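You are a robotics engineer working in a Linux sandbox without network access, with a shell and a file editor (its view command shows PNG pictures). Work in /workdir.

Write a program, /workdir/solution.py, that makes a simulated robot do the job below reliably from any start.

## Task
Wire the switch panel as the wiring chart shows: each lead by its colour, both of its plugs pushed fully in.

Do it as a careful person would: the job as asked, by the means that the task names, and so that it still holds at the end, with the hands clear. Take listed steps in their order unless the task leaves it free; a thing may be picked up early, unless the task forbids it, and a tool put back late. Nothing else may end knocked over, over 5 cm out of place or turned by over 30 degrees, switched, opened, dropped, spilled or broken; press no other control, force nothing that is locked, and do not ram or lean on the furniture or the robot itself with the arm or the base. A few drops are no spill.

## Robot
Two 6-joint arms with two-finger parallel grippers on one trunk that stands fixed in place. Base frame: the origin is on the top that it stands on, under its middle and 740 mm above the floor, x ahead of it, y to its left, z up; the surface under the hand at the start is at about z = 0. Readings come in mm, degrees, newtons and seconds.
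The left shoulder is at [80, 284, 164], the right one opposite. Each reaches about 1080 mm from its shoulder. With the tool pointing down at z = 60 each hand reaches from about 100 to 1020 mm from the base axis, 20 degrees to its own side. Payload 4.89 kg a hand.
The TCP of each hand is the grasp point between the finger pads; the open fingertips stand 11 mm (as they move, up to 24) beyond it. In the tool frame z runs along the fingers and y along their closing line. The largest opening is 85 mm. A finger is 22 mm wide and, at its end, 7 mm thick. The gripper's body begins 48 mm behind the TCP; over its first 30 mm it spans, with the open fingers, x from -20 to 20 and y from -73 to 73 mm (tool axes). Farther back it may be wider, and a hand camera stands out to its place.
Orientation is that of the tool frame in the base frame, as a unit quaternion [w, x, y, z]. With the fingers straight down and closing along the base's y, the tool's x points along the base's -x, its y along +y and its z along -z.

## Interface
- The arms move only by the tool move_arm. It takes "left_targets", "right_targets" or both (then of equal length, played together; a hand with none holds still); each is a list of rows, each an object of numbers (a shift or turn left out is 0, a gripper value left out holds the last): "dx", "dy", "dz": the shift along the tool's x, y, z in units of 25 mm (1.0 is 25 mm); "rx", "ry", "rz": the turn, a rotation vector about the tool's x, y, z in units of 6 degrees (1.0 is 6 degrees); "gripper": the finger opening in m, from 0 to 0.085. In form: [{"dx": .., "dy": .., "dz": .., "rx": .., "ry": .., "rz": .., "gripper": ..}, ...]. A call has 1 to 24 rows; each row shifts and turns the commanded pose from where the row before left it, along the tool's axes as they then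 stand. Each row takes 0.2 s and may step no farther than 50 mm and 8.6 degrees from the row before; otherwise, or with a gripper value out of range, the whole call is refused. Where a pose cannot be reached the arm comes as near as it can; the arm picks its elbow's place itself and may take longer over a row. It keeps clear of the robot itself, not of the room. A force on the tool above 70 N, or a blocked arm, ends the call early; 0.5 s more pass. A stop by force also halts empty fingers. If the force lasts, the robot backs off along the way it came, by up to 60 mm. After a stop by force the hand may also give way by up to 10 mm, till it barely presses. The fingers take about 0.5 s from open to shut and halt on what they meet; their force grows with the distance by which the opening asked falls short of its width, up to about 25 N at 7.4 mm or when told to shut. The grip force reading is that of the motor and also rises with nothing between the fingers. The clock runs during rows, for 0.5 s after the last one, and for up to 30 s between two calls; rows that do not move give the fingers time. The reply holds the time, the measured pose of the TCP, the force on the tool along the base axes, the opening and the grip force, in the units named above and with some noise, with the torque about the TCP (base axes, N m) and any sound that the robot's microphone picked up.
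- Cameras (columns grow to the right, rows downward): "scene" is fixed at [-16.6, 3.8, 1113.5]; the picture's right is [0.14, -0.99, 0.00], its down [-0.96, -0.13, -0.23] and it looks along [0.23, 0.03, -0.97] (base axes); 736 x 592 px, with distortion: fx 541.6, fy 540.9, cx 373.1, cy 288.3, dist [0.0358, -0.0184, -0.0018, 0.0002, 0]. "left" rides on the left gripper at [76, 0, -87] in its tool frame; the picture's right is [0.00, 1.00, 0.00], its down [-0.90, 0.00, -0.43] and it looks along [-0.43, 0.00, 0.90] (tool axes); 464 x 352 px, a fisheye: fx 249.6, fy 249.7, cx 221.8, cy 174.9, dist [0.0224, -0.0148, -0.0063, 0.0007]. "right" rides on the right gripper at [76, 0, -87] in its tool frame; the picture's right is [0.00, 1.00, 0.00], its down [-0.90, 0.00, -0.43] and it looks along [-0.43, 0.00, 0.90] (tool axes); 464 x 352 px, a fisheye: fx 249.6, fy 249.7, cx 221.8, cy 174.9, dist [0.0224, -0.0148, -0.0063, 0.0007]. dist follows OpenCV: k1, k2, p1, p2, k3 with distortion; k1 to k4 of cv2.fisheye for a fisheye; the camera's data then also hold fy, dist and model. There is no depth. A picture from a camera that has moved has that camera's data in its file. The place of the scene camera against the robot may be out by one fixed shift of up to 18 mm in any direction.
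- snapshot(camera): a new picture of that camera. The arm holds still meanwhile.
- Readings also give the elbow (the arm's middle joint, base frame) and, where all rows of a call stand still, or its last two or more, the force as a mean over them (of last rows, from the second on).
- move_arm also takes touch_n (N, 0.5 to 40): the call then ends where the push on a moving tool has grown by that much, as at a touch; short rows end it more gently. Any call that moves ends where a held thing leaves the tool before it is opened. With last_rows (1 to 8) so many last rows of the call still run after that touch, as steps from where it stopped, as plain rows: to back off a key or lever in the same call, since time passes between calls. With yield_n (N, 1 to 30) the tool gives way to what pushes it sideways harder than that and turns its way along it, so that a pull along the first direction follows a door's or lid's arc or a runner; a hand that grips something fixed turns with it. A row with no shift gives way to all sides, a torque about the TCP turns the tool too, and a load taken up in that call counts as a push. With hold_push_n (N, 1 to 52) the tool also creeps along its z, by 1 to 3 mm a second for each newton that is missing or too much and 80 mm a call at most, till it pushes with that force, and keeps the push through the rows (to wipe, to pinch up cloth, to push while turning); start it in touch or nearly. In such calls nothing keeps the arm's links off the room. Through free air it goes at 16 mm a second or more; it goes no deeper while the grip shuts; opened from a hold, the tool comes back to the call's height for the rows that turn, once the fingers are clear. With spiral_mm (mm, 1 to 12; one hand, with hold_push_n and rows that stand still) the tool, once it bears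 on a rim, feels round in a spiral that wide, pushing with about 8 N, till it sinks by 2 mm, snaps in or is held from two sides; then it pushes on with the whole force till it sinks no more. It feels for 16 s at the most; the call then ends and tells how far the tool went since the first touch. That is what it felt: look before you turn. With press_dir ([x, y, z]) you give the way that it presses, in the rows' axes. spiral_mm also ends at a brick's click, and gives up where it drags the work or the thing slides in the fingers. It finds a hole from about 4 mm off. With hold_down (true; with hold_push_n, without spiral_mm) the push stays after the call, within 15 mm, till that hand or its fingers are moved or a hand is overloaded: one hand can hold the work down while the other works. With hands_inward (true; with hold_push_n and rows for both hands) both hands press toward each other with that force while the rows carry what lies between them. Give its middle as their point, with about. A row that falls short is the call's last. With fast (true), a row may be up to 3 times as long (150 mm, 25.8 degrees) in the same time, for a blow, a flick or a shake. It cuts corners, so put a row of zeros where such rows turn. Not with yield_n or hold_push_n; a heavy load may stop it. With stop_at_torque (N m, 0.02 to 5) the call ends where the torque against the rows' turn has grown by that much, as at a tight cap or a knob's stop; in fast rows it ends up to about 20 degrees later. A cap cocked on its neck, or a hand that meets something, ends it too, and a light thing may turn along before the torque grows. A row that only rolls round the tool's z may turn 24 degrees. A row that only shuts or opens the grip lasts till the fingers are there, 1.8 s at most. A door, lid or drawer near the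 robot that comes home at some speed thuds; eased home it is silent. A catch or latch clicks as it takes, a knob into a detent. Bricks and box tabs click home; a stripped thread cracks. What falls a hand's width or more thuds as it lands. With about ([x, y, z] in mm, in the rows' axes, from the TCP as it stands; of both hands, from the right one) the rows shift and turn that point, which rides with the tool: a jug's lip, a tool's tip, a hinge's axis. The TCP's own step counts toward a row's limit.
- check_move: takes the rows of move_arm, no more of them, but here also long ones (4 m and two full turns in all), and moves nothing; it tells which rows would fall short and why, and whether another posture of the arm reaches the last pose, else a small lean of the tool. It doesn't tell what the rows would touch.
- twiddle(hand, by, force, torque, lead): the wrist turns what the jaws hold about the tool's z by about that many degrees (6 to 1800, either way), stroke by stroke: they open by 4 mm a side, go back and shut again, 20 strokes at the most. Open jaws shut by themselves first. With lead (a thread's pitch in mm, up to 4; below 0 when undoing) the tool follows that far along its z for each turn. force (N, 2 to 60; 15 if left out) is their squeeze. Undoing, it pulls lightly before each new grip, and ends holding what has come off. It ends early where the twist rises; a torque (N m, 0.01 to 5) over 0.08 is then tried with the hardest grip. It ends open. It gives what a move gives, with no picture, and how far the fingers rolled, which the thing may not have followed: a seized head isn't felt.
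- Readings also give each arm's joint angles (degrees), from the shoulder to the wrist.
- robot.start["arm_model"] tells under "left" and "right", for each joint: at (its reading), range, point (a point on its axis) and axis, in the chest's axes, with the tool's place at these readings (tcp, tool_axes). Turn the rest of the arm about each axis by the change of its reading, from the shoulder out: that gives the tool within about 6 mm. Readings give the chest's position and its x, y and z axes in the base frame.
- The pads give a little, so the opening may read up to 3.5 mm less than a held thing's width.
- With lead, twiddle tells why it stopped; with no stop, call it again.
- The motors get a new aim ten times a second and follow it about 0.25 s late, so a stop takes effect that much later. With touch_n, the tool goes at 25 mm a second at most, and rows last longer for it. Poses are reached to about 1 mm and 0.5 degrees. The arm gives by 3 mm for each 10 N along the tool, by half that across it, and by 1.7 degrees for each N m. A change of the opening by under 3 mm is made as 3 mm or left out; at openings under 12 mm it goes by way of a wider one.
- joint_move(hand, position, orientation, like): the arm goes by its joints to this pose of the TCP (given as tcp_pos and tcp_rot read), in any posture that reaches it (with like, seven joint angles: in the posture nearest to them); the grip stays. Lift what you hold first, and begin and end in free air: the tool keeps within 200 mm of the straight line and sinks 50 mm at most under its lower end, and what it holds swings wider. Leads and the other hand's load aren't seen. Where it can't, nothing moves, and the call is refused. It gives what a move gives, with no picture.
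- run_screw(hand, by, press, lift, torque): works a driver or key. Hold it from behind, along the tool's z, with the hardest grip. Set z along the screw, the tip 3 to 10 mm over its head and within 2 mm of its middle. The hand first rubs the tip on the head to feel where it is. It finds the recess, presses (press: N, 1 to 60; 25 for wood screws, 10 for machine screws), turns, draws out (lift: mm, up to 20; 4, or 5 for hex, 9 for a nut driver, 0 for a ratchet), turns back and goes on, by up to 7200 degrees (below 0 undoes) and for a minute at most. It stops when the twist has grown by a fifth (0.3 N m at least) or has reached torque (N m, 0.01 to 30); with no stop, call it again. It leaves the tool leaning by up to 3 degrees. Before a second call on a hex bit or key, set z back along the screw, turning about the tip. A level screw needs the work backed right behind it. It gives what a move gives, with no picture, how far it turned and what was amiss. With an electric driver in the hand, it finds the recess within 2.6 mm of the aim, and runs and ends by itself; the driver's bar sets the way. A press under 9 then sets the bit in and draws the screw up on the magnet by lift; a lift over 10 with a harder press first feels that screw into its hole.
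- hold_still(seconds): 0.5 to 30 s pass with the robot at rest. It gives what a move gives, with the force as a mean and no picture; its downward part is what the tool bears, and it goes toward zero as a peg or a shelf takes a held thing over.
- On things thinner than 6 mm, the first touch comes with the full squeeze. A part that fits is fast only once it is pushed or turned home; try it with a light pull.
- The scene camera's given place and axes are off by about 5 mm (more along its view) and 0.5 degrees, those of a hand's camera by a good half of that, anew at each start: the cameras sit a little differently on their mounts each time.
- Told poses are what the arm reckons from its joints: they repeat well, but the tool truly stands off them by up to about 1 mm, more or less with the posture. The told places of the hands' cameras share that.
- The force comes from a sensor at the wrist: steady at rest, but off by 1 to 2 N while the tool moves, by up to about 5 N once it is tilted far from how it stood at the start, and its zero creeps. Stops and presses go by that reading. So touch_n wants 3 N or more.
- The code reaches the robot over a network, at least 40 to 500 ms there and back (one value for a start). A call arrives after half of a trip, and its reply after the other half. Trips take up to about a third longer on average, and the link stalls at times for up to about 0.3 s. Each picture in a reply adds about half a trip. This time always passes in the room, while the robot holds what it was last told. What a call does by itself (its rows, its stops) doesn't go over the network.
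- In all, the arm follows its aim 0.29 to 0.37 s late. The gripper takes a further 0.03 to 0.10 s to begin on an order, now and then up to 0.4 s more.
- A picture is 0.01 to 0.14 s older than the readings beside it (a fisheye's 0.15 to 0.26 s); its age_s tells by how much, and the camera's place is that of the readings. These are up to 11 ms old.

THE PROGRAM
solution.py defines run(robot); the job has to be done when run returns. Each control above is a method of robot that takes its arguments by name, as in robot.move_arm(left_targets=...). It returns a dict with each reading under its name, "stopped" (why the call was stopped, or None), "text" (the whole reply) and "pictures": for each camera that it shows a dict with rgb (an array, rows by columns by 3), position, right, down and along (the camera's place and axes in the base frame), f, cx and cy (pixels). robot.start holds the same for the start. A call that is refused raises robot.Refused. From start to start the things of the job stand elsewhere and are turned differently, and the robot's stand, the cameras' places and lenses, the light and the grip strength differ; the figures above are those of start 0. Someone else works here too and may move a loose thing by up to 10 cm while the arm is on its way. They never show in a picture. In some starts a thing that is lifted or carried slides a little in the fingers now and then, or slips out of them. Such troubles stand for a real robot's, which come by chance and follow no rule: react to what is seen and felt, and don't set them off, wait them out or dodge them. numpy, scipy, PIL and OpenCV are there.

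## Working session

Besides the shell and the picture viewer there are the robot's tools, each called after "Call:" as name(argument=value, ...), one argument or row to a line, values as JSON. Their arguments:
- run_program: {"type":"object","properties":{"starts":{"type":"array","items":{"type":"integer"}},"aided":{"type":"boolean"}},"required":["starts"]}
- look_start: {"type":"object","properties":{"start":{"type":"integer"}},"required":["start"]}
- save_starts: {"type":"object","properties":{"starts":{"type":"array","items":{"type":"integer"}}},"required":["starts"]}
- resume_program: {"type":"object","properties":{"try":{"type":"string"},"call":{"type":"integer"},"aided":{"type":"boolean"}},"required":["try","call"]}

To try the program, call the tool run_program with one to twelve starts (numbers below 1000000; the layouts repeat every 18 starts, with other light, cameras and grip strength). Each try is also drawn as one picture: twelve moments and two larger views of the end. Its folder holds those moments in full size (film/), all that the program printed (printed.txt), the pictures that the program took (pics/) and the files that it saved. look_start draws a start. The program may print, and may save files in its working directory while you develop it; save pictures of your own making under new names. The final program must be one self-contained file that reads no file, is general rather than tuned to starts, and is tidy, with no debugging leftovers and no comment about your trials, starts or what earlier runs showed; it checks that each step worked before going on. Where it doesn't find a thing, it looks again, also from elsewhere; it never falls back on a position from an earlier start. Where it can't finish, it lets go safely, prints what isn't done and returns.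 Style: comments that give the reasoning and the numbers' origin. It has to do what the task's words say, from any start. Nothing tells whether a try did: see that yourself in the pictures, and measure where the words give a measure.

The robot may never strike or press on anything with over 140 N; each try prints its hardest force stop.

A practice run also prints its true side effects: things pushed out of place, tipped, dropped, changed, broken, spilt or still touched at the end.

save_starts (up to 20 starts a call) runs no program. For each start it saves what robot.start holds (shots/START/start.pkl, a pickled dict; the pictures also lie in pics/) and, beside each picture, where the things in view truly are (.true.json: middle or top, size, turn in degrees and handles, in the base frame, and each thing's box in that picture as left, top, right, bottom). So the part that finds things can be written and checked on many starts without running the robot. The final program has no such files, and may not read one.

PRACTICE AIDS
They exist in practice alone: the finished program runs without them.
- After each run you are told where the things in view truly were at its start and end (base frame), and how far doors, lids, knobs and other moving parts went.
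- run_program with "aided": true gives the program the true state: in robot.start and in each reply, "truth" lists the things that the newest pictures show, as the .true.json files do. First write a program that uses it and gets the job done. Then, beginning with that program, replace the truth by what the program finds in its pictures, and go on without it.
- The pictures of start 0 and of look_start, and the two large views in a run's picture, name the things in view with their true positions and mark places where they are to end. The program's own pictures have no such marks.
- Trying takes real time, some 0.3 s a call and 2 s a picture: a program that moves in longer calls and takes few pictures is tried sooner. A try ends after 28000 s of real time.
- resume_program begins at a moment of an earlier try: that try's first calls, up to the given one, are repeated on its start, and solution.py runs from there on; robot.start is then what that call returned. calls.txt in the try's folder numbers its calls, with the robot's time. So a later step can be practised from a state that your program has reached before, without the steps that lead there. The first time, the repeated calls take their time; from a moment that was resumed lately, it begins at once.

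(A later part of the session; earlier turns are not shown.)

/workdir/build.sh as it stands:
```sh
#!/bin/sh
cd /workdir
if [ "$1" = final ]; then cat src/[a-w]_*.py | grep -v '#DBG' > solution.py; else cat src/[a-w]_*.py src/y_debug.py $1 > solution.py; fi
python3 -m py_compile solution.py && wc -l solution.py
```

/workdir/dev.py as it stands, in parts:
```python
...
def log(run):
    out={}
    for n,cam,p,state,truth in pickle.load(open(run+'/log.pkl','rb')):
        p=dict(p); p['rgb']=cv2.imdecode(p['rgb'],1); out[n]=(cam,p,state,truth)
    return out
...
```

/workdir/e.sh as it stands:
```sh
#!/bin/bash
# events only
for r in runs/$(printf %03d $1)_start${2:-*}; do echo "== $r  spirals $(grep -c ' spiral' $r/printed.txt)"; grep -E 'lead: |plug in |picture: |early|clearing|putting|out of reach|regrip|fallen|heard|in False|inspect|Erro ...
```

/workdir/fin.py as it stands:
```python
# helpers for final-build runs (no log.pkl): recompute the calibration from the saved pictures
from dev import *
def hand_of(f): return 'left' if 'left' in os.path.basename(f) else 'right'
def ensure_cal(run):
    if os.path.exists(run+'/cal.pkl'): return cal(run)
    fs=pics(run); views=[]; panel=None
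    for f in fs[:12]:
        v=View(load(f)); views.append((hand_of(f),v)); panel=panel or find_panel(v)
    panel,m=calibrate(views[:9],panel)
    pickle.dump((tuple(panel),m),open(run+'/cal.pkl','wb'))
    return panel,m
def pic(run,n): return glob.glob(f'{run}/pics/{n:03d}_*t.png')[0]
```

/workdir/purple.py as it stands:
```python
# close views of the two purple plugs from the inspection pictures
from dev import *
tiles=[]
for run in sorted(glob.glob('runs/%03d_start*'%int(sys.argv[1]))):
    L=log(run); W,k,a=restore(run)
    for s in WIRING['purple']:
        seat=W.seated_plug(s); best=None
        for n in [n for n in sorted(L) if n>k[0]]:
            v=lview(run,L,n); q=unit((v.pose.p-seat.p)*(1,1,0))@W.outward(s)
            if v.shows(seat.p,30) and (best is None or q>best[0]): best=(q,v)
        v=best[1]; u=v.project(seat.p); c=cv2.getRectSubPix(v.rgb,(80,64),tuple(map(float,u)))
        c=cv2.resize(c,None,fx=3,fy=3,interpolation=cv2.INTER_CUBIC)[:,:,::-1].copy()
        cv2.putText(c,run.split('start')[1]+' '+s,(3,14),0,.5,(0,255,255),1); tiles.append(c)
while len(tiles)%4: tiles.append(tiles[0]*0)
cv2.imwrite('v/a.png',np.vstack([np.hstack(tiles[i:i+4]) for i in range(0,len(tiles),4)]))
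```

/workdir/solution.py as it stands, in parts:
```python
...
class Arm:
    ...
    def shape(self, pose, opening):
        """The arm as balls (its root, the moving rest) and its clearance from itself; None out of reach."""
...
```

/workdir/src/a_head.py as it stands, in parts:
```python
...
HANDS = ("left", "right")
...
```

Call:
save_starts(
  starts=[2080,2081,2082,2083,2084,2085,2086,2087,2088,2089,2090,2091,2092,2093,2094,2095,2096,2097,2098,2099],
)

```text
shots/2080: start.pkl, pics/000_scene.true.json, pics/000_right.true.json, pics/000_left.true.json
shots/2081: start.pkl, pics/000_scene.true.json, pics/000_right.true.json, pics/000_left.true.json
shots/2082: start.pkl, pics/000_scene.true.json, pics/000_right.true.json, pics/000_left.true.json
shots/2083: start.pkl, pics/000_scene.true.json, pics/000_right.true.json, pics/000_left.true.json
shots/2084: start.pkl, pics/000_scene.true.json, pics/000_right.true.json, pics/000_left.true.json
shots/2085: start.pkl, pics/000_scene.true.json, pics/000_right.true.json, pics/000_left.true.json
shots/2086: start.pkl, pics/000_scene.true.json, pics/000_right.true.json, pics/000_left.true.json
shots/2087: start.pkl, pics/000_scene.true.json, pics/000_right.true.json, pics/000_left.true.json
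shots/2088: start.pkl, pics/000_scene.true.json, pics/000_right.true.json, pics/000_left.true.json
shots/2089: start.pkl, pics/000_scene.true.json, pics/000_right.true.json, pics/000_left.true.json
shots/2090: start.pkl, pics/000_scene.true.json, pics/000_right.true.json, pics/000_left.true.json
shots/2091: start.pkl, pics/000_scene.true.json, pics/000_right.true.json, pics/000_left.true.json
shots/2092: start.pkl, pics/000_scene.true.json, pics/000_right.true.json, pics/000_left.true.json
shots/2093: start.pkl, pics/000_scene.true.json, pics/000_right.true.json, pics/000_left.true.json
shots/2094: start.pkl, pics/000_scene.true.json, pics/000_right.true.json, pics/000_left.true.json
shots/2095: start.pkl, pics/000_scene.true.json, pics/000_right.true.json, pics/000_left.true.json
shots/2096: start.pkl, pics/000_scene.true.json, pics/000_right.true.json, pics/000_left.true.json
shots/2097: start.pkl, pics/000_scene.true.json, pics/000_right.true.json, pics/000_left.true.json
shots/2098: start.pkl, pics/000_scene.true.json, pics/000_right.true.json, pics/000_left.true.json
shots/2099: start.pkl, pics/000_scene.true.json, pics/000_right.true.json, pics/000_left.true.json
```

Call:
save_starts(
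  starts=[2100,2101,2102,2103,2104,2105,2106,2107,2108,2109,2110,2111,2112,2113,2114,2115,2116,2117,2118,2119],
)

```text
shots/2100: start.pkl, pics/000_scene.true.json, pics/000_right.true.json, pics/000_left.true.json
shots/2101: start.pkl, pics/000_scene.true.json, pics/000_right.true.json, pics/000_left.true.json
shots/2102: start.pkl, pics/000_scene.true.json, pics/000_right.true.json, pics/000_left.true.json
shots/2103: start.pkl, pics/000_scene.true.json, pics/000_right.true.json, pics/000_left.true.json
shots/2104: start.pkl, pics/000_scene.true.json, pics/000_right.true.json, pics/000_left.true.json
shots/2105: start.pkl, pics/000_scene.true.json, pics/000_right.true.json, pics/000_left.true.json
shots/2106: start.pkl, pics/000_scene.true.json, pics/000_right.true.json, pics/000_left.true.json
shots/2107: start.pkl, pics/000_scene.true.json, pics/000_right.true.json, pics/000_left.true.json
shots/2108: start.pkl, pics/000_scene.true.json, pics/000_right.true.json, pics/000_left.true.json
shots/2109: start.pkl, pics/000_scene.true.json, pics/000_right.true.json, pics/000_left.true.json
shots/2110: start.pkl, pics/000_scene.true.json, pics/000_right.true.json, pics/000_left.true.json
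shots/2111: start.pkl, pics/000_scene.true.json, pics/000_right.true.json, pics/000_left.true.json
shots/2112: start.pkl, pics/000_scene.true.json, pics/000_right.true.json, pics/000_left.true.json
shots/2113: start.pkl, pics/000_scene.true.json, pics/000_right.true.json, pics/000_left.true.json
shots/2114: start.pkl, pics/000_scene.true.json, pics/000_right.true.json, pics/000_left.true.json
shots/2115: start.pkl, pics/000_scene.true.json, pics/000_right.true.json, pics/000_left.true.json
shots/2116: start.pkl, pics/000_scene.true.json, pics/000_right.true.json, pics/000_left.true.json
shots/2117: start.pkl, pics/000_scene.true.json, pics/000_right.true.json, pics/000_left.true.json
shots/2118: start.pkl, pics/000_scene.true.json, pics/000_right.true.json, pics/000_left.true.json
shots/2119: start.pkl, pics/000_scene.true.json, pics/000_right.true.json, pics/000_left.true.json
```

Call:
save_starts(
  starts=[2120,2121,2122,2123,2124,2125,2126,2127,2128,2129,2130,2131,2132,2133,2134,2135,2136,2137,2138,2139],
)

```text
shots/2120: start.pkl, pics/000_scene.true.json, pics/000_right.true.json, pics/000_left.true.json
shots/2121: start.pkl, pics/000_scene.true.json, pics/000_right.true.json, pics/000_left.true.json
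shots/2122: start.pkl, pics/000_scene.true.json, pics/000_right.true.json, pics/000_left.true.json
shots/2123: start.pkl, pics/000_scene.true.json, pics/000_right.true.json, pics/000_left.true.json
shots/2124: start.pkl, pics/000_scene.true.json, pics/000_right.true.json, pics/000_left.true.json
shots/2125: start.pkl, pics/000_scene.true.json, pics/000_right.true.json, pics/000_left.true.json
shots/2126: start.pkl, pics/000_scene.true.json, pics/000_right.true.json, pics/000_left.true.json
shots/2127: start.pkl, pics/000_scene.true.json, pics/000_right.true.json, pics/000_left.true.json
shots/2128: start.pkl, pics/000_scene.true.json, pics/000_right.true.json, pics/000_left.true.json
shots/2129: start.pkl, pics/000_scene.true.json, pics/000_right.true.json, pics/000_left.true.json
shots/2130: start.pkl, pics/000_scene.true.json, pics/000_right.true.json, pics/000_left.true.json
shots/2131: start.pkl, pics/000_scene.true.json, pics/000_right.true.json, pics/000_left.true.json
shots/2132: start.pkl, pics/000_scene.true.json, pics/000_right.true.json, pics/000_left.true.json
shots/2133: start.pkl, pics/000_scene.true.json, pics/000_right.true.json, pics/000_left.true.json
shots/2134: start.pkl, pics/000_scene.true.json, pics/000_right.true.json, pics/000_left.true.json
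shots/2135: start.pkl, pics/000_scene.true.json, pics/000_right.true.json, pics/000_left.true.json
shots/2136: start.pkl, pics/000_scene.true.json, pics/000_right.true.json, pics/000_left.true.json
shots/2137: start.pkl, pics/000_scene.true.json, pics/000_right.true.json, pics/000_left.true.json
shots/2138: start.pkl, pics/000_scene.true.json, pics/000_right.true.json, pics/000_left.true.json
shots/2139: start.pkl, pics/000_scene.true.json, pics/000_right.true.json, pics/000_left.true.json
```

Call:
save_starts(
  starts=[2140,2141,2142,2143,2144,2145,2146,2147,2148,2149,2150,2151,2152,2153,2154,2155,2156,2157,2158,2159],
)

```text
shots/2140: start.pkl, pics/000_scene.true.json, pics/000_right.true.json, pics/000_left.true.json
shots/2141: start.pkl, pics/000_scene.true.json, pics/000_right.true.json, pics/000_left.true.json
shots/2142: start.pkl, pics/000_scene.true.json, pics/000_right.true.json, pics/000_left.true.json
shots/2143: start.pkl, pics/000_scene.true.json, pics/000_right.true.json, pics/000_left.true.json
shots/2144: start.pkl, pics/000_scene.true.json, pics/000_right.true.json, pics/000_left.true.json
shots/2145: start.pkl, pics/000_scene.true.json, pics/000_right.true.json, pics/000_left.true.json
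shots/2146: start.pkl, pics/000_scene.true.json, pics/000_right.true.json, pics/000_left.true.json
shots/2147: start.pkl, pics/000_scene.true.json, pics/000_right.true.json, pics/000_left.true.json
shots/2148: start.pkl, pics/000_scene.true.json, pics/000_right.true.json, pics/000_left.true.json
shots/2149: start.pkl, pics/000_scene.true.json, pics/000_right.true.json, pics/000_left.true.json
shots/2150: start.pkl, pics/000_scene.true.json, pics/000_right.true.json, pics/000_left.true.json
shots/2151: start.pkl, pics/000_scene.true.json, pics/000_right.true.json, pics/000_left.true.json
shots/2152: start.pkl, pics/000_scene.true.json, pics/000_right.true.json, pics/000_left.true.json
shots/2153: start.pkl, pics/000_scene.true.json, pics/000_right.true.json, pics/000_left.true.json
shots/2154: start.pkl, pics/000_scene.true.json, pics/000_right.true.json, pics/000_left.true.json
shots/2155: start.pkl, pics/000_scene.true.json, pics/000_right.true.json, pics/000_left.true.json
shots/2156: start.pkl, pics/000_scene.true.json, pics/000_right.true.json, pics/000_left.true.json
shots/2157: start.pkl, pics/000_scene.true.json, pics/000_right.true.json, pics/000_left.true.json
shots/2158: start.pkl, pics/000_scene.true.json, pics/000_right.true.json, pics/000_left.true.json
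shots/2159: start.pkl, pics/000_scene.true.json, pics/000_right.true.json, pics/000_left.true.json
```

Call:
save_starts(
  starts=[2160,2161,2162,2163,2164,2165,2166,2167,2168,2169,2170,2171,2172,2173,2174,2175,2176,2177,2178,2179],
)

```text
shots/2160: start.pkl, pics/000_scene.true.json, pics/000_right.true.json, pics/000_left.true.json
shots/2161: start.pkl, pics/000_scene.true.json, pics/000_right.true.json, pics/000_left.true.json
shots/2162: start.pkl, pics/000_scene.true.json, pics/000_right.true.json, pics/000_left.true.json
shots/2163: start.pkl, pics/000_scene.true.json, pics/000_right.true.json, pics/000_left.true.json
shots/2164: start.pkl, pics/000_scene.true.json, pics/000_right.true.json, pics/000_left.true.json
shots/2165: start.pkl, pics/000_scene.true.json, pics/000_right.true.json, pics/000_left.true.json
shots/2166: start.pkl, pics/000_scene.true.json, pics/000_right.true.json, pics/000_left.true.json
shots/2167: start.pkl, pics/000_scene.true.json, pics/000_right.true.json, pics/000_left.true.json
shots/2168: start.pkl, pics/000_scene.true.json, pics/000_right.true.json, pics/000_left.true.json
shots/2169: start.pkl, pics/000_scene.true.json, pics/000_right.true.json, pics/000_left.true.json
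shots/2170: start.pkl, pics/000_scene.true.json, pics/000_right.true.json, pics/000_left.true.json
shots/2171: start.pkl, pics/000_scene.true.json, pics/000_right.true.json, pics/000_left.true.json
shots/2172: start.pkl, pics/000_scene.true.json, pics/000_right.true.json, pics/000_left.true.json
shots/2173: start.pkl, pics/000_scene.true.json, pics/000_right.true.json, pics/000_left.true.json
shots/2174: start.pkl, pics/000_scene.true.json, pics/000_right.true.json, pics/000_left.true.json
shots/2175: start.pkl, pics/000_scene.true.json, pics/000_right.true.json, pics/000_left.true.json
shots/2176: start.pkl, pics/000_scene.true.json, pics/000_right.true.json, pics/000_left.true.json
shots/2177: start.pkl, pics/000_scene.true.json, pics/000_right.true.json, pics/000_left.true.json
shots/2178: start.pkl, pics/000_scene.true.json, pics/000_right.true.json, pics/000_left.true.json
shots/2179: start.pkl, pics/000_scene.true.json, pics/000_right.true.json, pics/000_left.true.json
```

```bash
cd /workdir; cat > t46.py <<'EOF'
from fin import *
from scipy.spatial.distance import cdist
F={}
def feats(f):
    im=cv2.imread(f)[:,:,::-1].astype(np.float32); top=im[10:170,60:400]; g=top.mean(2); c=top.reshape(-1,3); ok=(c.max(1)<245)&(c.min(1)>30)
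    cast=np.median(np.log(c[ok][:,[0,2]]/c[ok][:,1:2]),0)
    noise=np.median(abs(cv2.Laplacian(g,cv2.CV_32F)))
    G=im[150:,40:420].mean(2); gr=lambda a:np.hypot(cv2.Sobel(a,-1,1,0),cv2.Sobel(a,-1,0,1)); a,b=gr(G),gr(cv2.GaussianBlur(G,(0,0),2)); m=b>np.percentile(b,98)
    dark=np.percentile(im[260:340,120:320].mean(2),20)
    return [cast[0]-cast[1],cast[0]+cast[1],np.log(np.median(g)),(c.max(1)>250).mean()**.5,np.log(noise+.3),a[m].mean()/b[m].mean(),dark]
for n in range(2000,2180):
    for h in HANDS: F[n,h]=feats(f'shots/{n}/pics/000_{h}.png')
for r in glob.glob('runs/0[34][27]_*'):
    for h in HANDS: F[int(r.split('start')[1]),h]=feats(r+f'/pics/000_{h}.png')
K=list(F); A=np.array([F[k] for k in K])
for l in range(18):
    for h in HANDS:
        i=[j for j,k in enumerate(K) if k[0]%18==l and k[1]==h]; A[i]-=np.median(A[i],0)
A/=A.std(0)
for j,name in enumerate(('warm','magenta','bright','burnt','noise','sharp','black')):
    o=np.argsort(A[:,j]); s=lambda I:' '.join('%d%s:%.1f'%(K[i][0],K[i][1][0],A[i,j]) for i in I)
    print(name,'| low',s(o[:5]),'| high',s(o[::-1][:5]))
EOF
python3 t46.py
```

```text
warm | low 2165r:-3.6 326246r:-3.3 2070l:-3.1 2026r:-3.0 2061r:-2.7 | high 290699r:3.2 2011l:3.0 2007l:2.4 270049r:2.3 2146l:2.2
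magenta | low 2120l:-2.7 155556r:-2.5 2067r:-2.5 2120r:-2.4 2084l:-2.4 | high 1027l:3.7 2168l:3.4 2162l:2.4 2059r:2.4 2168r:2.2
bright | low 47l:-3.4 2097r:-3.0 2027l:-3.0 2047r:-2.8 2023l:-2.7 | high 2024l:2.5 422224l:2.4 422224r:2.0 2054l:2.0 2063r:1.9
burnt | low 53r:-1.9 2087r:-1.9 2033r:-1.8 2051r:-1.8 2178r:-1.7 | high 422224l:5.3 909105r:4.8 2162r:4.0 2043r:3.7 2147r:3.7
noise | low 2018l:-2.3 2161l:-2.1 2053r:-2.0 2152l:-1.9 2175r:-1.9 | high 36l:2.8 2178l:2.6 2135l:2.5 2048r:2.3 2046l:2.3
sharp | low 31304r:-2.6 2103r:-2.5 2005r:-2.4 2144r:-2.4 13996r:-2.3 | high 2164r:3.0 2177r:2.7 2138r:2.5 2071r:2.5 2168l:2.4
black | low 2106l:-2.4 2088l:-2.2 2016l:-1.9 2156l:-1.9 2048l:-1.9 | high 2085l:3.0 2133r:2.9 2074l:2.5 2069r:2.4 2135r:2.2
```

```bash
cd /workdir; ./build.sh final && python3 lint.py; ./build.sh
```

```text
1576 solution.py
undefined set()
1659 solution.py
```

Call:
run_program(
  starts=[290699,2165,2070,2011,2120,2168,2097,2027,2162,2135,2103,2085],
)

```text
start 290699: the program ran to its end; ended at 960 s after 504 calls; force stops 0; side effects: none; picture: runs/054_start290699/film.png
truly, at the start (base frame, mm): brown lead middle [238.0, 278.0, 3.0]; brown plug middle [177.0, 221.0, 6.0], turned -128.0 degrees; brown plug middle [212.0, 195.0, 6.0], turned -132.0 degrees; red lead middle [93.0, -225.0, 3.0]; red plug middle [74.0, -141.0, 6.0], turned -92.0 degrees; red plug middle [118.0, -143.0, 6.0], turned -90.0 degrees; blue lead middle [301.0, 328.0, 3.0]; blue plug middle [270.0, 248.0, 6.0], turned -93.0 degrees; blue plug middle [314.0, 243.0, 6.0], turned -99.0 degrees; orange lead middle [302.0, -374.0, 3.0]; orange plug middle [306.0, -288.0, 6.0], turned -113.0 degrees; orange plug middle [348.0, -302.0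, 6.0], turned -110.0 degrees; yellow lead middle [405.0, 321.0, 3.0]; yellow plug middle [418.0, 236.0, 6.0], turned -67.0 degrees; yellow plug middle [458.0, 254.0, 6.0], turned -72.0 degrees; purple lead middle [407.0, -358.0, 3.0]
truly, at the end (base frame, mm): brown lead middle [252.0, 85.0, 89.0]; brown plug middle [263.0, 31.0, 41.0], turned -138.0 degrees; brown plug middle [303.0, 82.0, 41.0], turned 71.0 degrees; red lead middle [303.0, -52.0, 63.0]; red plug middle [263.0, -7.0, 41.0], turned -32.0 degrees; red plug middle [341.0, -11.0, 41.0], turned 179.0 degrees; blue lead middle [309.0, -4.0, 70.0]; blue plug middle [341.0, -87.0, 41.0], turned -45.0 degrees; blue plug middle [341.0, 82.0, 41.0], turned 90.0 degrees; orange lead middle [286.0, -20.0, 73.0]; orange plug middle [341.0, -49.0, 41.0], turned -175.0 degrees; orange plug middle [263.0, -67.0, 41.0], turned 8.0 degrees; yellow lead middle [261.0, -150.0, 98.0]; yellow plug middle [313.0, -144.0, 41.0], turned -64.0 degrees; yellow plug middle [263.0, -105.0, 41.0], turned 161.0 degrees; purple lead middle [314.0, -58.0, 83.0]

start 2165: the program ran to its end; ended at 939 s after 501 calls; force stops 0; side effects: none; picture: runs/054_start2165/film.png
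truly, at the start (base frame, mm): brown lead middle [93.0, 109.0, 3.0]; brown plug middle [102.0, 24.0, 6.0], turned -66.0 degrees; brown plug middle [143.0, 39.0, 6.0], turned -74.0 degrees; red lead middle [224.0, -409.0, 3.0]; red plug middle [210.0, -324.0, 6.0], turned -96.0 degrees; red plug middle [254.0, -328.0, 6.0], turned -94.0 degrees; blue lead middle [248.0, 233.0, 3.0]; blue plug middle [252.0, 147.0, 6.0], turned -71.0 degrees; blue plug middle [294.0, 160.0, 6.0], turned -76.0 degrees; orange lead middle [319.0, -434.0, 3.0]; orange plug middle [291.0, -353.0, 6.0], turned -91.0 degrees; orange plug middle [335.0, -349.0, 6.0], turned -87.0 degrees; yellow lead middle [399.0, 248.0, 3.0]; yellow plug middle [384.0, 164.0, 6.0], turned -86.0 degrees; yellow plug middle [428.0, 167.0, 6.0], turned -91.0 degrees; purple lead middle [463.0, -404.0, 3.0]
truly, at the end (base frame, mm): brown lead middle [257.0, 31.0, 100.0]; brown plug middle [263.0, -19.0, 41.0], turned -154.0 degrees; brown plug middle [303.0, 32.0, 41.0], turned 71.0 degrees; red lead middle [305.0, -102.0, 81.0]; red plug middle [263.0, -57.0, 41.0], turned -2.0 degrees; red plug middle [341.0, -61.0, 41.0], turned 179.0 degrees; blue lead middle [310.0, -55.0, 67.0]; blue plug middle [341.0, -137.0, 41.0], turned -45.0 degrees; blue plug middle [341.0, 32.0, 41.0], turned 90.0 degrees; orange lead middle [289.0, -68.0, 90.0]; orange plug middle [341.0, -99.0, 41.0], turned -174.0 degrees; orange plug middle [263.0, -117.0, 41.0], turned 7.0 degrees; yellow lead middle [259.0, -202.0, 92.0]; yellow plug middle [313.0, -194.0, 41.0], turned -63.0 degrees; yellow plug middle [263.0, -155.0, 41.0], turned 161.0 degrees; purple lead middle [372.0, -108.0, 82.0]

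start 2070: the program ran to its end; ended at 1069 s after 530 calls; force stops 0; side effects: none; picture: runs/054_start2070/film.png
truly, at the start (base frame, mm): brown lead middle [98.0, 196.0, 3.0]; brown plug middle [97.0, 110.0, 6.0], turned -73.0 degrees; brown plug middle [139.0, 121.0, 6.0], turned -81.0 degrees; red lead middle [101.0, -234.0, 3.0]; red plug middle [89.0, -149.0, 6.0], turned -97.0 degrees; red plug middle [133.0, -154.0, 6.0], turned -95.0 degrees; blue lead middle [296.0, 257.0, 5.0]; blue plug middle [286.0, 173.0, 6.0], turned -161.0 degrees; blue plug middle [330.0, 181.0, 6.0], turned 1.0 degrees; orange lead middle [266.0, -320.0, 3.0]; orange plug middle [266.0, -234.0, 6.0], turned -111.0 degrees; orange plug middle [309.0, -246.0, 6.0], turned -107.0 degrees; yellow lead middle [291.0, 326.0, 3.0]; yellow plug middle [276.0, 242.0, 6.0], turned -80.0 degrees; yellow plug middle [320.0, 246.0, 6.0], turned -137.0 degrees; purple lead middle [428.0, -370.0, 3.0]
truly, at the end (base frame, mm): brown lead middle [255.0, 85.0, 94.0]; brown plug middle [263.0, 31.0, 41.0], turned -139.0 degrees; brown plug middle [303.0, 82.0, 41.0], turned 71.0 degrees; red lead middle [304.0, -52.0, 59.0]; red plug middle [263.0, -7.0, 41.0], turned -32.0 degrees; red plug middle [341.0, -11.0, 41.0], turned 178.0 degrees; blue lead middle [306.0, -6.0, 71.0]; blue plug middle [341.0, -87.0, 41.0], turned -46.0 degrees; blue plug middle [341.0, 82.0, 41.0], turned 90.0 degrees; orange lead middle [286.0, -20.0, 75.0]; orange plug middle [341.0, -49.0, 41.0], turned -175.0 degrees; orange plug middle [263.0, -67.0, 41.0], turned 7.0 degrees; yellow lead middle [266.0, -149.0, 55.0]; yellow plug middle [313.0, -144.0, 41.0], turned -64.0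 degrees; yellow plug middle [263.0, -105.0, 41.0], turned 161.0 degrees; purple lead middle [369.0, -58.0, 91.0]

start 2011: the program ran to its end; ended at 1090 s after 528 calls; force stops 0; side effects: none; picture: runs/054_start2011/film.png
truly, at the start (base frame, mm): brown lead middle [126.0, 262.0, 3.0]; brown plug middle [148.0, 179.0, 6.0], turned -57.0 degrees; brown plug middle [186.0, 202.0, 6.0], turned -65.0 degrees; red lead middle [270.0, -350.0, 4.0]; red plug middle [217.0, -278.0, 6.0], turned -61.0 degrees; red plug middle [259.0, -268.0, 6.0], turned -65.0 degrees; blue lead middle [354.0, 288.0, 3.0]; blue plug middle [290.0, 231.0, 6.0], turned -123.0 degrees; blue plug middle [326.0, 207.0, 6.0], turned -161.0 degrees; orange lead middle [324.0, -341.0, 4.0]; orange plug middle [308.0, -258.0, 6.0], turned -99.0 degrees; orange plug middle [351.0, -259.0, 6.0], turned 173.0 degrees; yellow lead middle [414.0, 341.0, 4.0]; yellow plug middle [387.0, 260.0, 6.0], turned -93.0 degrees; yellow plug middle [431.0, 257.0, 6.0], turned -68.0 degrees; purple lead middle [398.0, -386.0, 3.0]
truly, at the end (base frame, mm): brown lead middle [253.0, 86.0, 86.0]; brown plug middle [263.0, 31.0, 41.0], turned -139.0 degrees; brown plug middle [303.0, 82.0, 41.0], turned 71.0 degrees; red lead middle [303.0, -51.0, 63.0]; red plug middle [263.0, -7.0, 41.0], turned 13.0 degrees; red plug middle [341.0, -11.0, 41.0], turned 179.0 degrees; blue lead middle [368.0, -2.0, 81.0]; blue plug middle [341.0, 82.0, 41.0], turned 90.0 degrees; blue plug middle [341.0, -87.0, 41.0], turned -47.0 degrees; orange lead middle [290.0, -17.0, 81.0]; orange plug middle [341.0, -49.0, 41.0], turned -175.0 degrees; orange plug middle [263.0, -67.0, 41.0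], turned 6.0 degrees; yellow lead middle [311.0, -86.0, 90.0]; yellow plug middle [263.0, -105.0, 41.0], turned 161.0 degrees; yellow plug middle [313.0, -144.0, 41.0], turned -64.0 degrees; purple lead middle [314.0, -58.0, 83.0]

start 2120: the program ran to its end; ended at 1247 s after 585 calls; force stops 0; side effects: none; picture: runs/054_start2120/film.png
truly, at the start (base frame, mm): brown lead middle [147.0, 150.0, 3.0]; brown plug middle [80.0, 96.0, 6.0], turned -124.0 degrees; brown plug middle [116.0, 70.0, 6.0], turned -132.0 degrees; red lead middle [119.0, -267.0, 3.0]; red plug middle [110.0, -182.0, 6.0], turned -99.0 degrees; red plug middle [154.0, -189.0, 6.0], turned -97.0 degrees; blue lead middle [285.0, 302.0, 3.0]; blue plug middle [289.0, 217.0, 6.0], turned -71.0 degrees; blue plug middle [331.0, 230.0, 6.0], turned -75.0 degrees; orange lead middle [274.0, -346.0, 3.0]; orange plug middle [297.0, -263.0, 6.0], turned -126.0 degrees; orange plug middle [335.0, -286.0, 6.0], turned -122.0 degrees; yellow lead middle [396.0, 265.0, 3.0]; yellow plug middle [371.0, 183.0, 6.0], turned -93.0 degrees; yellow plug middle [415.0, 181.0, 6.0], turned -97.0 degrees; purple lead middle [518.0, -310.0, 3.0]
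truly, at the end (base frame, mm): brown lead middle [316.0, 39.0, 103.0]; brown plug middle [303.0, 82.0, 41.0], turned 71.0 degrees; brown plug middle [263.0, 31.0, 41.0], turned -139.0 degrees; red lead middle [301.0, 15.0, 49.0]; red plug middle [341.0, -11.0, 41.0], turned -92.0 degrees; red plug middle [263.0, -7.0, 41.0], turned -32.0 degrees; blue lead middle [313.0, 0.0, 75.0]; blue plug middle [341.0, -87.0, 41.0], turned -46.0 degrees; blue plug middle [341.0, 82.0, 41.0], turned 89.0 degrees; orange lead middle [287.0, -21.0, 89.0]; orange plug middle [341.0, -49.0, 41.0], turned -174.0 degrees; orange plug middle [263.0, -67.0, 41.0], turned 6.0 degrees; yellow lead middle [313.0, -89.0, 92.0]; yellow plug middle [263.0, -105.0, 41.0], turned 161.0 degrees; yellow plug middle [313.0, -144.0, 41.0], turned -64.0 degrees; purple lead middle [369.0, -58.0, 84.0]

start 2168: the program ran to its end; ended at 1213 s after 540 calls; force stops 0; side effects: none; picture: runs/054_start2168/film.png
truly, at the start (base frame, mm): brown lead middle [150.0, 216.0, 3.0]; brown plug middle [151.0, 130.0, 6.0], turned -109.0 degrees; red lead middle [195.0, -341.0, 3.0]; red plug middle [204.0, -255.0, 6.0], turned -111.0 degrees; red plug middle [245.0, -271.0, 6.0], turned -109.0 degrees; blue lead middle [296.0, 257.0, 3.0]; blue plug middle [286.0, 172.0, 6.0], turned -80.0 degrees; blue plug middle [329.0, 178.0, 6.0], turned -85.0 degrees; orange lead middle [305.0, -359.0, 3.0]; orange plug middle [285.0, -276.0, 6.0], turned -97.0 degrees; orange plug middle [329.0, -277.0, 6.0], turned -93.0 degrees; yellow lead middle [486.0, 244.0, 3.0]; yellow plug middle [466.0, 160.0, 6.0], turned -90.0 degrees; yellow plug middle [510.0, 161.0, 6.0], turned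 -94.0 degrees; purple lead middle [427.0, -326.0, 3.0]; purple plug middle [389.0, -249.0, 6.0], turned -84.0 degrees
truly, at the end (base frame, mm): brown lead middle [320.0, 37.0, 95.0]; brown plug middle [303.0, 82.0, 41.0], turned 71.0 degrees; brown plug middle [263.0, 31.0, 41.0], turned -140.0 degrees; red lead middle [301.0, -52.0, 62.0]; red plug middle [263.0, -7.0, 41.0], turned -32.0 degrees; red plug middle [341.0, -11.0, 41.0], turned 178.0 degrees; blue lead middle [308.0, -4.0, 77.0]; blue plug middle [341.0, -87.0, 41.0], turned -45.0 degrees; blue plug middle [341.0, 82.0, 41.0], turned 90.0 degrees; orange lead middle [285.0, -21.0, 79.0]; orange plug middle [341.0, -49.0, 41.0], turned -174.0 degrees; orange plug middle [263.0, -67.0, 41.0], turned 7.0 degrees; yellow lead middle [261.0, -150.0, 98.0]; yellow plug middle [313.0, -144.0, 41.0], turned -64.0 degrees; yellow plug middle [263.0, -105.0, 41.0], turned 161.0 degrees; purple lead middle [370.0, -58.0, 81.0]

start 2097: the program ran to its end; ended at 1685 s after 798 calls; force stops 0; side effects: none; picture: runs/054_start2097/film.png
truly, at the start (base frame, mm): brown lead middle [258.0, 299.0, 3.0]; brown plug middle [190.0, 247.0, 6.0], turned -127.0 degrees; brown plug middle [225.0, 220.0, 6.0], turned -129.0 degrees; red lead middle [233.0, -337.0, 3.0]; red plug middle [174.0, -275.0, 6.0], turned -61.0 degrees; red plug middle [212.0, -254.0, 6.0], turned -59.0 degrees; blue lead middle [308.0, 300.0, 6.0]; blue plug middle [275.0, 218.0, 6.0], turned -100.0 degrees; blue plug middle [319.0, 218.0, 6.0], turned 72.0 degrees; orange lead middle [336.0, -396.0, 3.0]; orange plug middle [283.0, -328.0, 6.0], turned -73.0 degrees; orange plug middle [324.0,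 -311.0, 6.0], turned -69.0 degrees; yellow lead middle [366.0, 277.0, 4.0]; yellow plug middle [381.0, 192.0, 6.0], turned -25.0 degrees; yellow plug middle [420.0, 211.0, 6.0], turned -21.0 degrees; purple lead middle [463.0, -395.0, 3.0]
truly, at the end (base frame, mm): brown lead middle [253.0, 88.0, 72.0]; brown plug middle [263.0, 31.0, 41.0], turned -138.0 degrees; brown plug middle [303.0, 82.0, 41.0], turned 70.0 degrees; red lead middle [304.0, -52.0, 60.0]; red plug middle [263.0, -7.0, 41.0], turned -32.0 degrees; red plug middle [341.0, -11.0, 41.0], turned 178.0 degrees; blue lead middle [311.0, -4.0, 63.0]; blue plug middle [341.0, -87.0, 41.0], turned -47.0 degrees; blue plug middle [341.0, 82.0, 41.0], turned 89.0 degrees; orange lead middle [287.0, -22.0, 58.0]; orange plug middle [341.0, -49.0, 41.0], turned -176.0 degrees; orange plug middle [263.0, -67.0, 41.0], turned 7.0 degrees; yellow lead middle [304.0, -94.0, 106.0]; yellow plug middle [263.0, -105.0, 41.0], turned -110.0 degrees; yellow plug middle [313.0, -144.0, 41.0], turned 100.0 degrees; purple lead middle [367.0, -60.0, 93.0]

start 2027: the program ran to its end; ended at 1368 s after 697 calls; force stops 0; side effects: none; picture: runs/054_start2027/film.png
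truly, at the start (base frame, mm): brown lead middle [205.0, 440.0, 3.0]; brown plug middle [232.0, 359.0, 6.0], turned -54.0 degrees; brown plug middle [268.0, 383.0, 6.0], turned -62.0 degrees; red lead middle [103.0, -249.0, 3.0]; red plug middle [107.0, -163.0, 6.0], turned -107.0 degrees; red plug middle [149.0, -177.0, 6.0], turned -105.0 degrees; blue lead middle [286.0, 359.0, 3.0]; blue plug middle [307.0, 276.0, 6.0], turned -59.0 degrees; blue plug middle [345.0, 297.0, 6.0], turned -64.0 degrees; orange lead middle [238.0, -227.0, 3.0]; orange plug middle [260.0, -144.0, 6.0], turned -125.0 degrees; orange plug middle [298.0, -166.0, 6.0], turned -121.0 degrees; yellow lead middle [476.0, 358.0, 3.0]; yellow plug middle [442.0, 279.0, 6.0], turned -99.0 degrees; yellow plug middle [486.0, 273.0, 6.0], turned -104.0 degrees; purple lead middle [439.0, -280.0, 3.0]
truly, at the end (base frame, mm): brown lead middle [298.0, 145.0, 119.0]; brown plug middle [263.0, 131.0, 41.0], turned -65.0 degrees; brown plug middle [303.0, 182.0, 41.0], turned -20.0 degrees; red lead middle [301.0, 93.0, 52.0]; red plug middle [341.0, 89.0, 41.0], turned -92.0 degrees; red plug middle [263.0, 93.0, 41.0], turned -92.0 degrees; blue lead middle [307.0, 95.0, 81.0]; blue plug middle [341.0, 13.0, 41.0], turned -46.0 degrees; blue plug middle [341.0, 182.0, 41.0], turned 90.0 degrees; orange lead middle [298.0, 0.0, 79.0]; orange plug middle [263.0, 33.0, 41.0], turned -10.0 degrees; orange plug middle [341.0, 51.0, 41.0], turned -173.0 degrees; yellow lead middle [306.0, 9.0, 101.0]; yellow plug middle [263.0, -5.0, 41.0], turned 160.0 degrees; yellow plug middle [313.0, -44.0, 41.0], turned -65.0 degrees; purple lead middle [371.0, 42.0, 85.0]

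start 2162: the program ran to its end; ended at 1022 s after 506 calls; force stops 0; side effects: none; picture: runs/054_start2162/film.png
truly, at the start (base frame, mm): red lead middle [194.0, -311.0, 3.0]; red plug middle [219.0, -229.0, 6.0], turned -122.0 degrees; red plug middle [256.0, -252.0, 6.0], turned -120.0 degrees; blue lead middle [189.0, 257.0, 3.0]; blue plug middle [173.0, 173.0, 6.0], turned -84.0 degrees; blue plug middle [217.0, 176.0, 6.0], turned -89.0 degrees; orange lead middle [378.0, -345.0, 3.0]; orange plug middle [310.0, -294.0, 6.0], turned -43.0 degrees; orange plug middle [343.0, -266.0, 6.0], turned -54.0 degrees; yellow lead middle [413.0, 307.0, 3.0]; yellow plug middle [437.0, 225.0, 6.0], turned -60.0 degrees; yellow plug middle [474.0, 248.0, 6.0], turned -65.0 degrees; purple lead middle [406.0, -317.0, 4.0]; purple plug middle [398.0, -231.0, 6.0], turned -38.0 degrees; purple plug middle [440.0, -240.0, 6.0], turned -45.0 degrees; wiring chart middle [567.0, -63.0, 133.0], turned -91.0 degrees
truly, at the end (base frame, mm): brown lead middle [255.0, 85.0, 93.0]; brown plug middle [263.0, 31.0, 41.0], turned -139.0 degrees; brown plug middle [303.0, 82.0, 41.0], turned 71.0 degrees; red lead middle [302.0, -54.0, 66.0]; red plug middle [263.0, -7.0, 41.0], turned -33.0 degrees; red plug middle [341.0, -11.0, 41.0], turned 179.0 degrees; blue lead middle [310.0, -4.0, 66.0]; blue plug middle [341.0, -87.0, 41.0], turned -45.0 degrees; blue plug middle [341.0, 82.0, 41.0], turned 89.0 degrees; orange lead middle [300.0, -85.0, 113.0]; orange plug middle [341.0, -49.0, 41.0], turned 7.0 degrees; orange plug middle [263.0, -67.0, 41.0], turned -174.0 degrees; yellow lead middle [260.0, -152.0, 94.0]; yellow plug middle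 [313.0, -144.0, 41.0], turned -64.0 degrees; yellow plug middle [263.0, -105.0, 41.0], turned 160.0 degrees; purple lead middle [371.0, -57.0, 81.0]

start 2135: the program ran to its end; ended at 1015 s after 548 calls; force stops 0; side effects: none; picture: runs/054_start2135/film.png
truly, at the start (base frame, mm): brown lead middle [205.0, 440.0, 3.0]; brown plug middle [232.0, 359.0, 6.0], turned -54.0 degrees; brown plug middle [269.0, 383.0, 6.0], turned -62.0 degrees; red lead middle [103.0, -249.0, 3.0]; red plug middle [107.0, -163.0, 6.0], turned -107.0 degrees; red plug middle [149.0, -177.0, 6.0], turned -105.0 degrees; blue lead middle [286.0, 359.0, 3.0]; blue plug middle [307.0, 276.0, 6.0], turned -59.0 degrees; blue plug middle [345.0, 297.0, 6.0], turned -64.0 degrees; orange lead middle [238.0, -227.0, 3.0]; orange plug middle [260.0, -144.0, 6.0], turned -125.0 degrees; orange plug middle [298.0, -166.0, 6.0], turned -121.0 degrees; yellow lead middle [476.0, 358.0, 3.0]; yellow plug middle [442.0, 279.0, 6.0], turned -99.0 degrees; yellow plug middle [486.0, 273.0, 6.0], turned -104.0 degrees; purple lead middle [439.0, -280.0, 3.0]
truly, at the end (base frame, mm): brown lead middle [294.0, 164.0, 121.0]; brown plug middle [263.0, 131.0, 41.0], turned -64.0 degrees; brown plug middle [303.0, 182.0, 41.0], turned -19.0 degrees; red lead middle [304.0, 56.0, 61.0]; red plug middle [263.0, 93.0, 41.0], turned -3.0 degrees; red plug middle [341.0, 89.0, 41.0], turned 89.0 degrees; blue lead middle [309.0, 95.0, 79.0]; blue plug middle [341.0, 13.0, 41.0], turned -45.0 degrees; blue plug middle [341.0, 182.0, 41.0], turned 90.0 degrees; orange lead middle [299.0, 2.0, 77.0]; orange plug middle [263.0, 33.0, 41.0], turned -10.0 degrees; orange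 plug middle [341.0, 51.0, 41.0], turned -173.0 degrees; yellow lead middle [306.0, 10.0, 101.0]; yellow plug middle [263.0, -5.0, 41.0], turned 161.0 degrees; yellow plug middle [313.0, -44.0, 41.0], turned -64.0 degrees; purple lead middle [370.0, 42.0, 90.0]

start 2103: the program ran to its end; ended at 990 s after 506 calls; force stops 0; side effects: none; picture: runs/054_start2103/film.png
truly, at the start (base frame, mm): brown lead middle [29.0, 243.0, 3.0]; brown plug middle [56.0, 162.0, 6.0], turned -54.0 degrees; brown plug middle [93.0, 186.0, 6.0], turned -62.0 degrees; red lead middle [85.0, -245.0, 3.0]; red plug middle [25.0, -184.0, 6.0], turned -60.0 degrees; red plug middle [63.0, -162.0, 6.0], turned -58.0 degrees; blue lead middle [252.0, 299.0, 3.0]; blue plug middle [205.0, 227.0, 6.0], turned -106.0 degrees; blue plug middle [247.0, 213.0, 6.0], turned -111.0 degrees; orange lead middle [223.0, -325.0, 3.0]; orange plug middle [211.0, -240.0, 6.0], turned -103.0 degrees; orange plug middle [255.0, -246.0, 6.0], turned -99.0 degrees; yellow lead middle [322.0, 273.0, 3.0]; yellow plug middle [340.0, 189.0, 6.0], turned -64.0 degrees; yellow plug middle [379.0, 209.0, 6.0], turned -69.0 degrees; purple lead middle [316.0, -376.0, 3.0]
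truly, at the end (base frame, mm): brown lead middle [212.0, 50.0, 107.0]; brown plug middle [203.0, 82.0, 41.0], turned 71.0 degrees; brown plug middle [163.0, 31.0, 41.0], turned -64.0 degrees; red lead middle [197.0, -16.0, 50.0]; red plug middle [163.0, -7.0, 41.0], turned -166.0 degrees; red plug middle [241.0, -11.0, 41.0], turned -166.0 degrees; blue lead middle [208.0, -6.0, 79.0]; blue plug middle [241.0, -87.0, 41.0], turned -45.0 degrees; blue plug middle [241.0, 82.0, 41.0], turned 75.0 degrees; orange lead middle [213.0, -93.0, 63.0]; orange plug middle [163.0, -67.0, 41.0], turned 49.0 degrees; orange plug middle [241.0, -49.0, 41.0], turned 171.0 degrees; yellow lead middle [218.0, -92.0, 88.0]; yellow plug middle [163.0, -105.0, 41.0], turned 176.0 degrees; yellow plug middle [213.0, -144.0, 41.0], turned -49.0 degrees; purple lead middle [213.0, -56.0, 82.0]

start 2085: the program ran to its end; ended at 972 s after 509 calls; force stops 0; side effects: none; picture: runs/054_start2085/film.png
truly, at the start (base frame, mm): brown lead middle [29.0, 243.0, 3.0]; brown plug middle [56.0, 162.0, 6.0], turned -54.0 degrees; brown plug middle [93.0, 186.0, 6.0], turned -62.0 degrees; red lead middle [85.0, -245.0, 3.0]; red plug middle [25.0, -184.0, 6.0], turned -60.0 degrees; red plug middle [63.0, -162.0, 6.0], turned -58.0 degrees; blue lead middle [252.0, 299.0, 3.0]; blue plug middle [205.0, 227.0, 6.0], turned -106.0 degrees; blue plug middle [247.0, 213.0, 6.0], turned -111.0 degrees; orange lead middle [223.0, -325.0, 3.0]; orange plug middle [211.0, -240.0, 6.0], turned -103.0 degrees; orange plug middle [255.0, -246.0, 6.0], turned -99.0 degrees; yellow lead middle [322.0, 273.0, 3.0]; yellow plug middle [340.0, 189.0, 6.0], turned -64.0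 degrees; yellow plug middle [379.0, 209.0, 6.0], turned -69.0 degrees; purple lead middle [316.0, -376.0, 3.0]
truly, at the end (base frame, mm): brown lead middle [208.0, 47.0, 109.0]; brown plug middle [203.0, 82.0, 41.0], turned 71.0 degrees; brown plug middle [163.0, 31.0, 41.0], turned -64.0 degrees; red lead middle [197.0, -14.0, 50.0]; red plug middle [163.0, -7.0, 41.0], turned -167.0 degrees; red plug middle [241.0, -11.0, 41.0], turned -167.0 degrees; blue lead middle [207.0, -7.0, 78.0]; blue plug middle [241.0, -87.0, 41.0], turned -46.0 degrees; blue plug middle [241.0, 82.0, 41.0], turned 75.0 degrees; orange lead middle [215.0, -92.0, 75.0]; orange plug middle [163.0, -67.0, 41.0], turned 49.0 degrees; orange plug middle [241.0, -49.0, 41.0], turned 172.0 degrees; yellow lead middle [218.0, -92.0, 91.0]; yellow plug middle [163.0, -105.0, 41.0], turned 176.0 degrees; yellow plug middle [213.0, -144.0, 41.0], turned -49.0 degrees; purple lead middle [213.0, -55.0, 83.0]
```

```bash
cd /workdir; ./build.sh final; cp solution.py solution_054.py; cp -r src src_054; ./e.sh 54; sed -i 's/cv2.getRectSubPix(v.rgb,/cv2.getRectSubPix(v.rgb.astype(np.uint8),/' purple.py; python3 purple.py 54; python3 -c "
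import cv2
a=cv2.imread('/workdir/v/a.png'); h=a.shape[0]//2
cv2.imwrite('/workdir/v/a.png',cv2.resize(cv2.hconcat([a[:h],a[h:]]),None,fx=.75,fy=.75,interpolation=cv2.INTER_AREA))"
```

```text
1576 solution.py
== runs/054_start2011  spirals 2
#485 in False 
#527 inspect (3.00 1.50 2.00 3.00 2.75 2.50 1.50 3.00 3.50 3.75 2.25 3.25)
All six leads are wired.
== runs/054_start2027  spirals 4
#69 right hand out of reach, approached as far as the arm can: row 2 (row 2: the arm would meet the other arm; short by 12.0 mm an
red lead: the right hand fell short
#71 right hand out of reach, approached as far as the arm can: row 1 (row 1: the arm would meet the other arm; short by 6.0 mm and
red lead: the left hand fell short
red lead: a plug slipped out of the fingers
#475 in False 
#494 in False 
#511 in False 
brown lead: the plug did not go into MAINS L
#562 in False 
#677 inspect (3.75 0.75 inf 2.50 3.75 0.25 -0.25 3.75 3.50 1.75 1.50 2.75)
#683 regrip BOARD M1 11.90
All six leads are wired.
== runs/054_start2070  spirals 0
yellow lead: row 10 (left hand): the held thing left the tool
#529 inspect (2.25 2.50 0.75 2.00 3.50 2.25 2.00 4.00 2.75 2.50 2.00 3.50)
All six leads are wired.
== runs/054_start2085  spirals 2
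#508 inspect (3.25 3.25 3.25 0.50 3.25 0.25 0.50 3.75 3.00 3.25 3.50 2.75)
All six leads are wired.
== runs/054_start2097  spirals 5
orange lead: row 9 (right hand): the held thing left the tool
orange lead: row 8 (right hand): the held thing left the tool
orange lead: row 9 (right hand): the held thing left the tool
blue lead: row 3 (right hand): the held thing left the tool
2 yellow lead: the plug was not caught by its faces
#674 in False 
#691 in False 
#708 in False 
yellow lead: the plug did not go into CUT-OUT 2
#780 inspect (4.25 0.25 0.25 3.25 2.75 -0.25 0.25 3.25 2.75 4.00 2.75 3.50)
#785 regrip SWITCH 2 12.00
All six leads are wired.
== runs/054_start2103  spirals 1
#505 inspect (1.00 3.75 2.75 -0.75 3.50 -1.50 0.00 3.00 4.00 2.75 2.00 2.50)
All six leads are wired.
== runs/054_start2120  spirals 2
blue lead: row 8 (left hand): the held thing left the tool
yellow lead: row 5 (right hand): the held thing left the tool
#565 inspect (3.50 -1.50 7.00 2.50 3.25 -0.50 -0.75 2.75 2.75 3.25 1.75 1.50)
#571 regrip BOARD M1 12.20
All six leads are wired.
== runs/054_start2135  spirals 3
brown lead: the plug was not caught by its faces
#434 in False 
#547 inspect (2.75 1.50 1.75 2.25 3.50 2.25 1.50 3.00 3.25 2.00 1.75 4.00)
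All six leads are wired.
== runs/054_start2162  spirals 1
#505 inspect (2.50 0.75 2.00 1.00 1.25 3.25 2.00 2.75 2.25 4.00 0.75 3.25)
All six leads are wired.
== runs/054_start2165  spirals 2
#500 inspect (3.25 0.00 2.75 0.50 1.25 3.50 2.50 1.75 2.00 3.75 0.75 4.00)
All six leads are wired.
== runs/054_start2168  spirals 1
#520 inspect (2.75 -0.25 5.00 2.00 2.75 0.50 0.25 3.25 2.75 2.00 2.00 3.50)
#526 regrip BOARD M1 12.00
All six leads are wired.
== runs/054_start290699  spirals 1
#503 inspect (3.75 -0.50 -0.75 2.75 3.00 -1.00 -0.50 4.00 3.75 2.25 1.25 3.75)
All six leads are wired.
```

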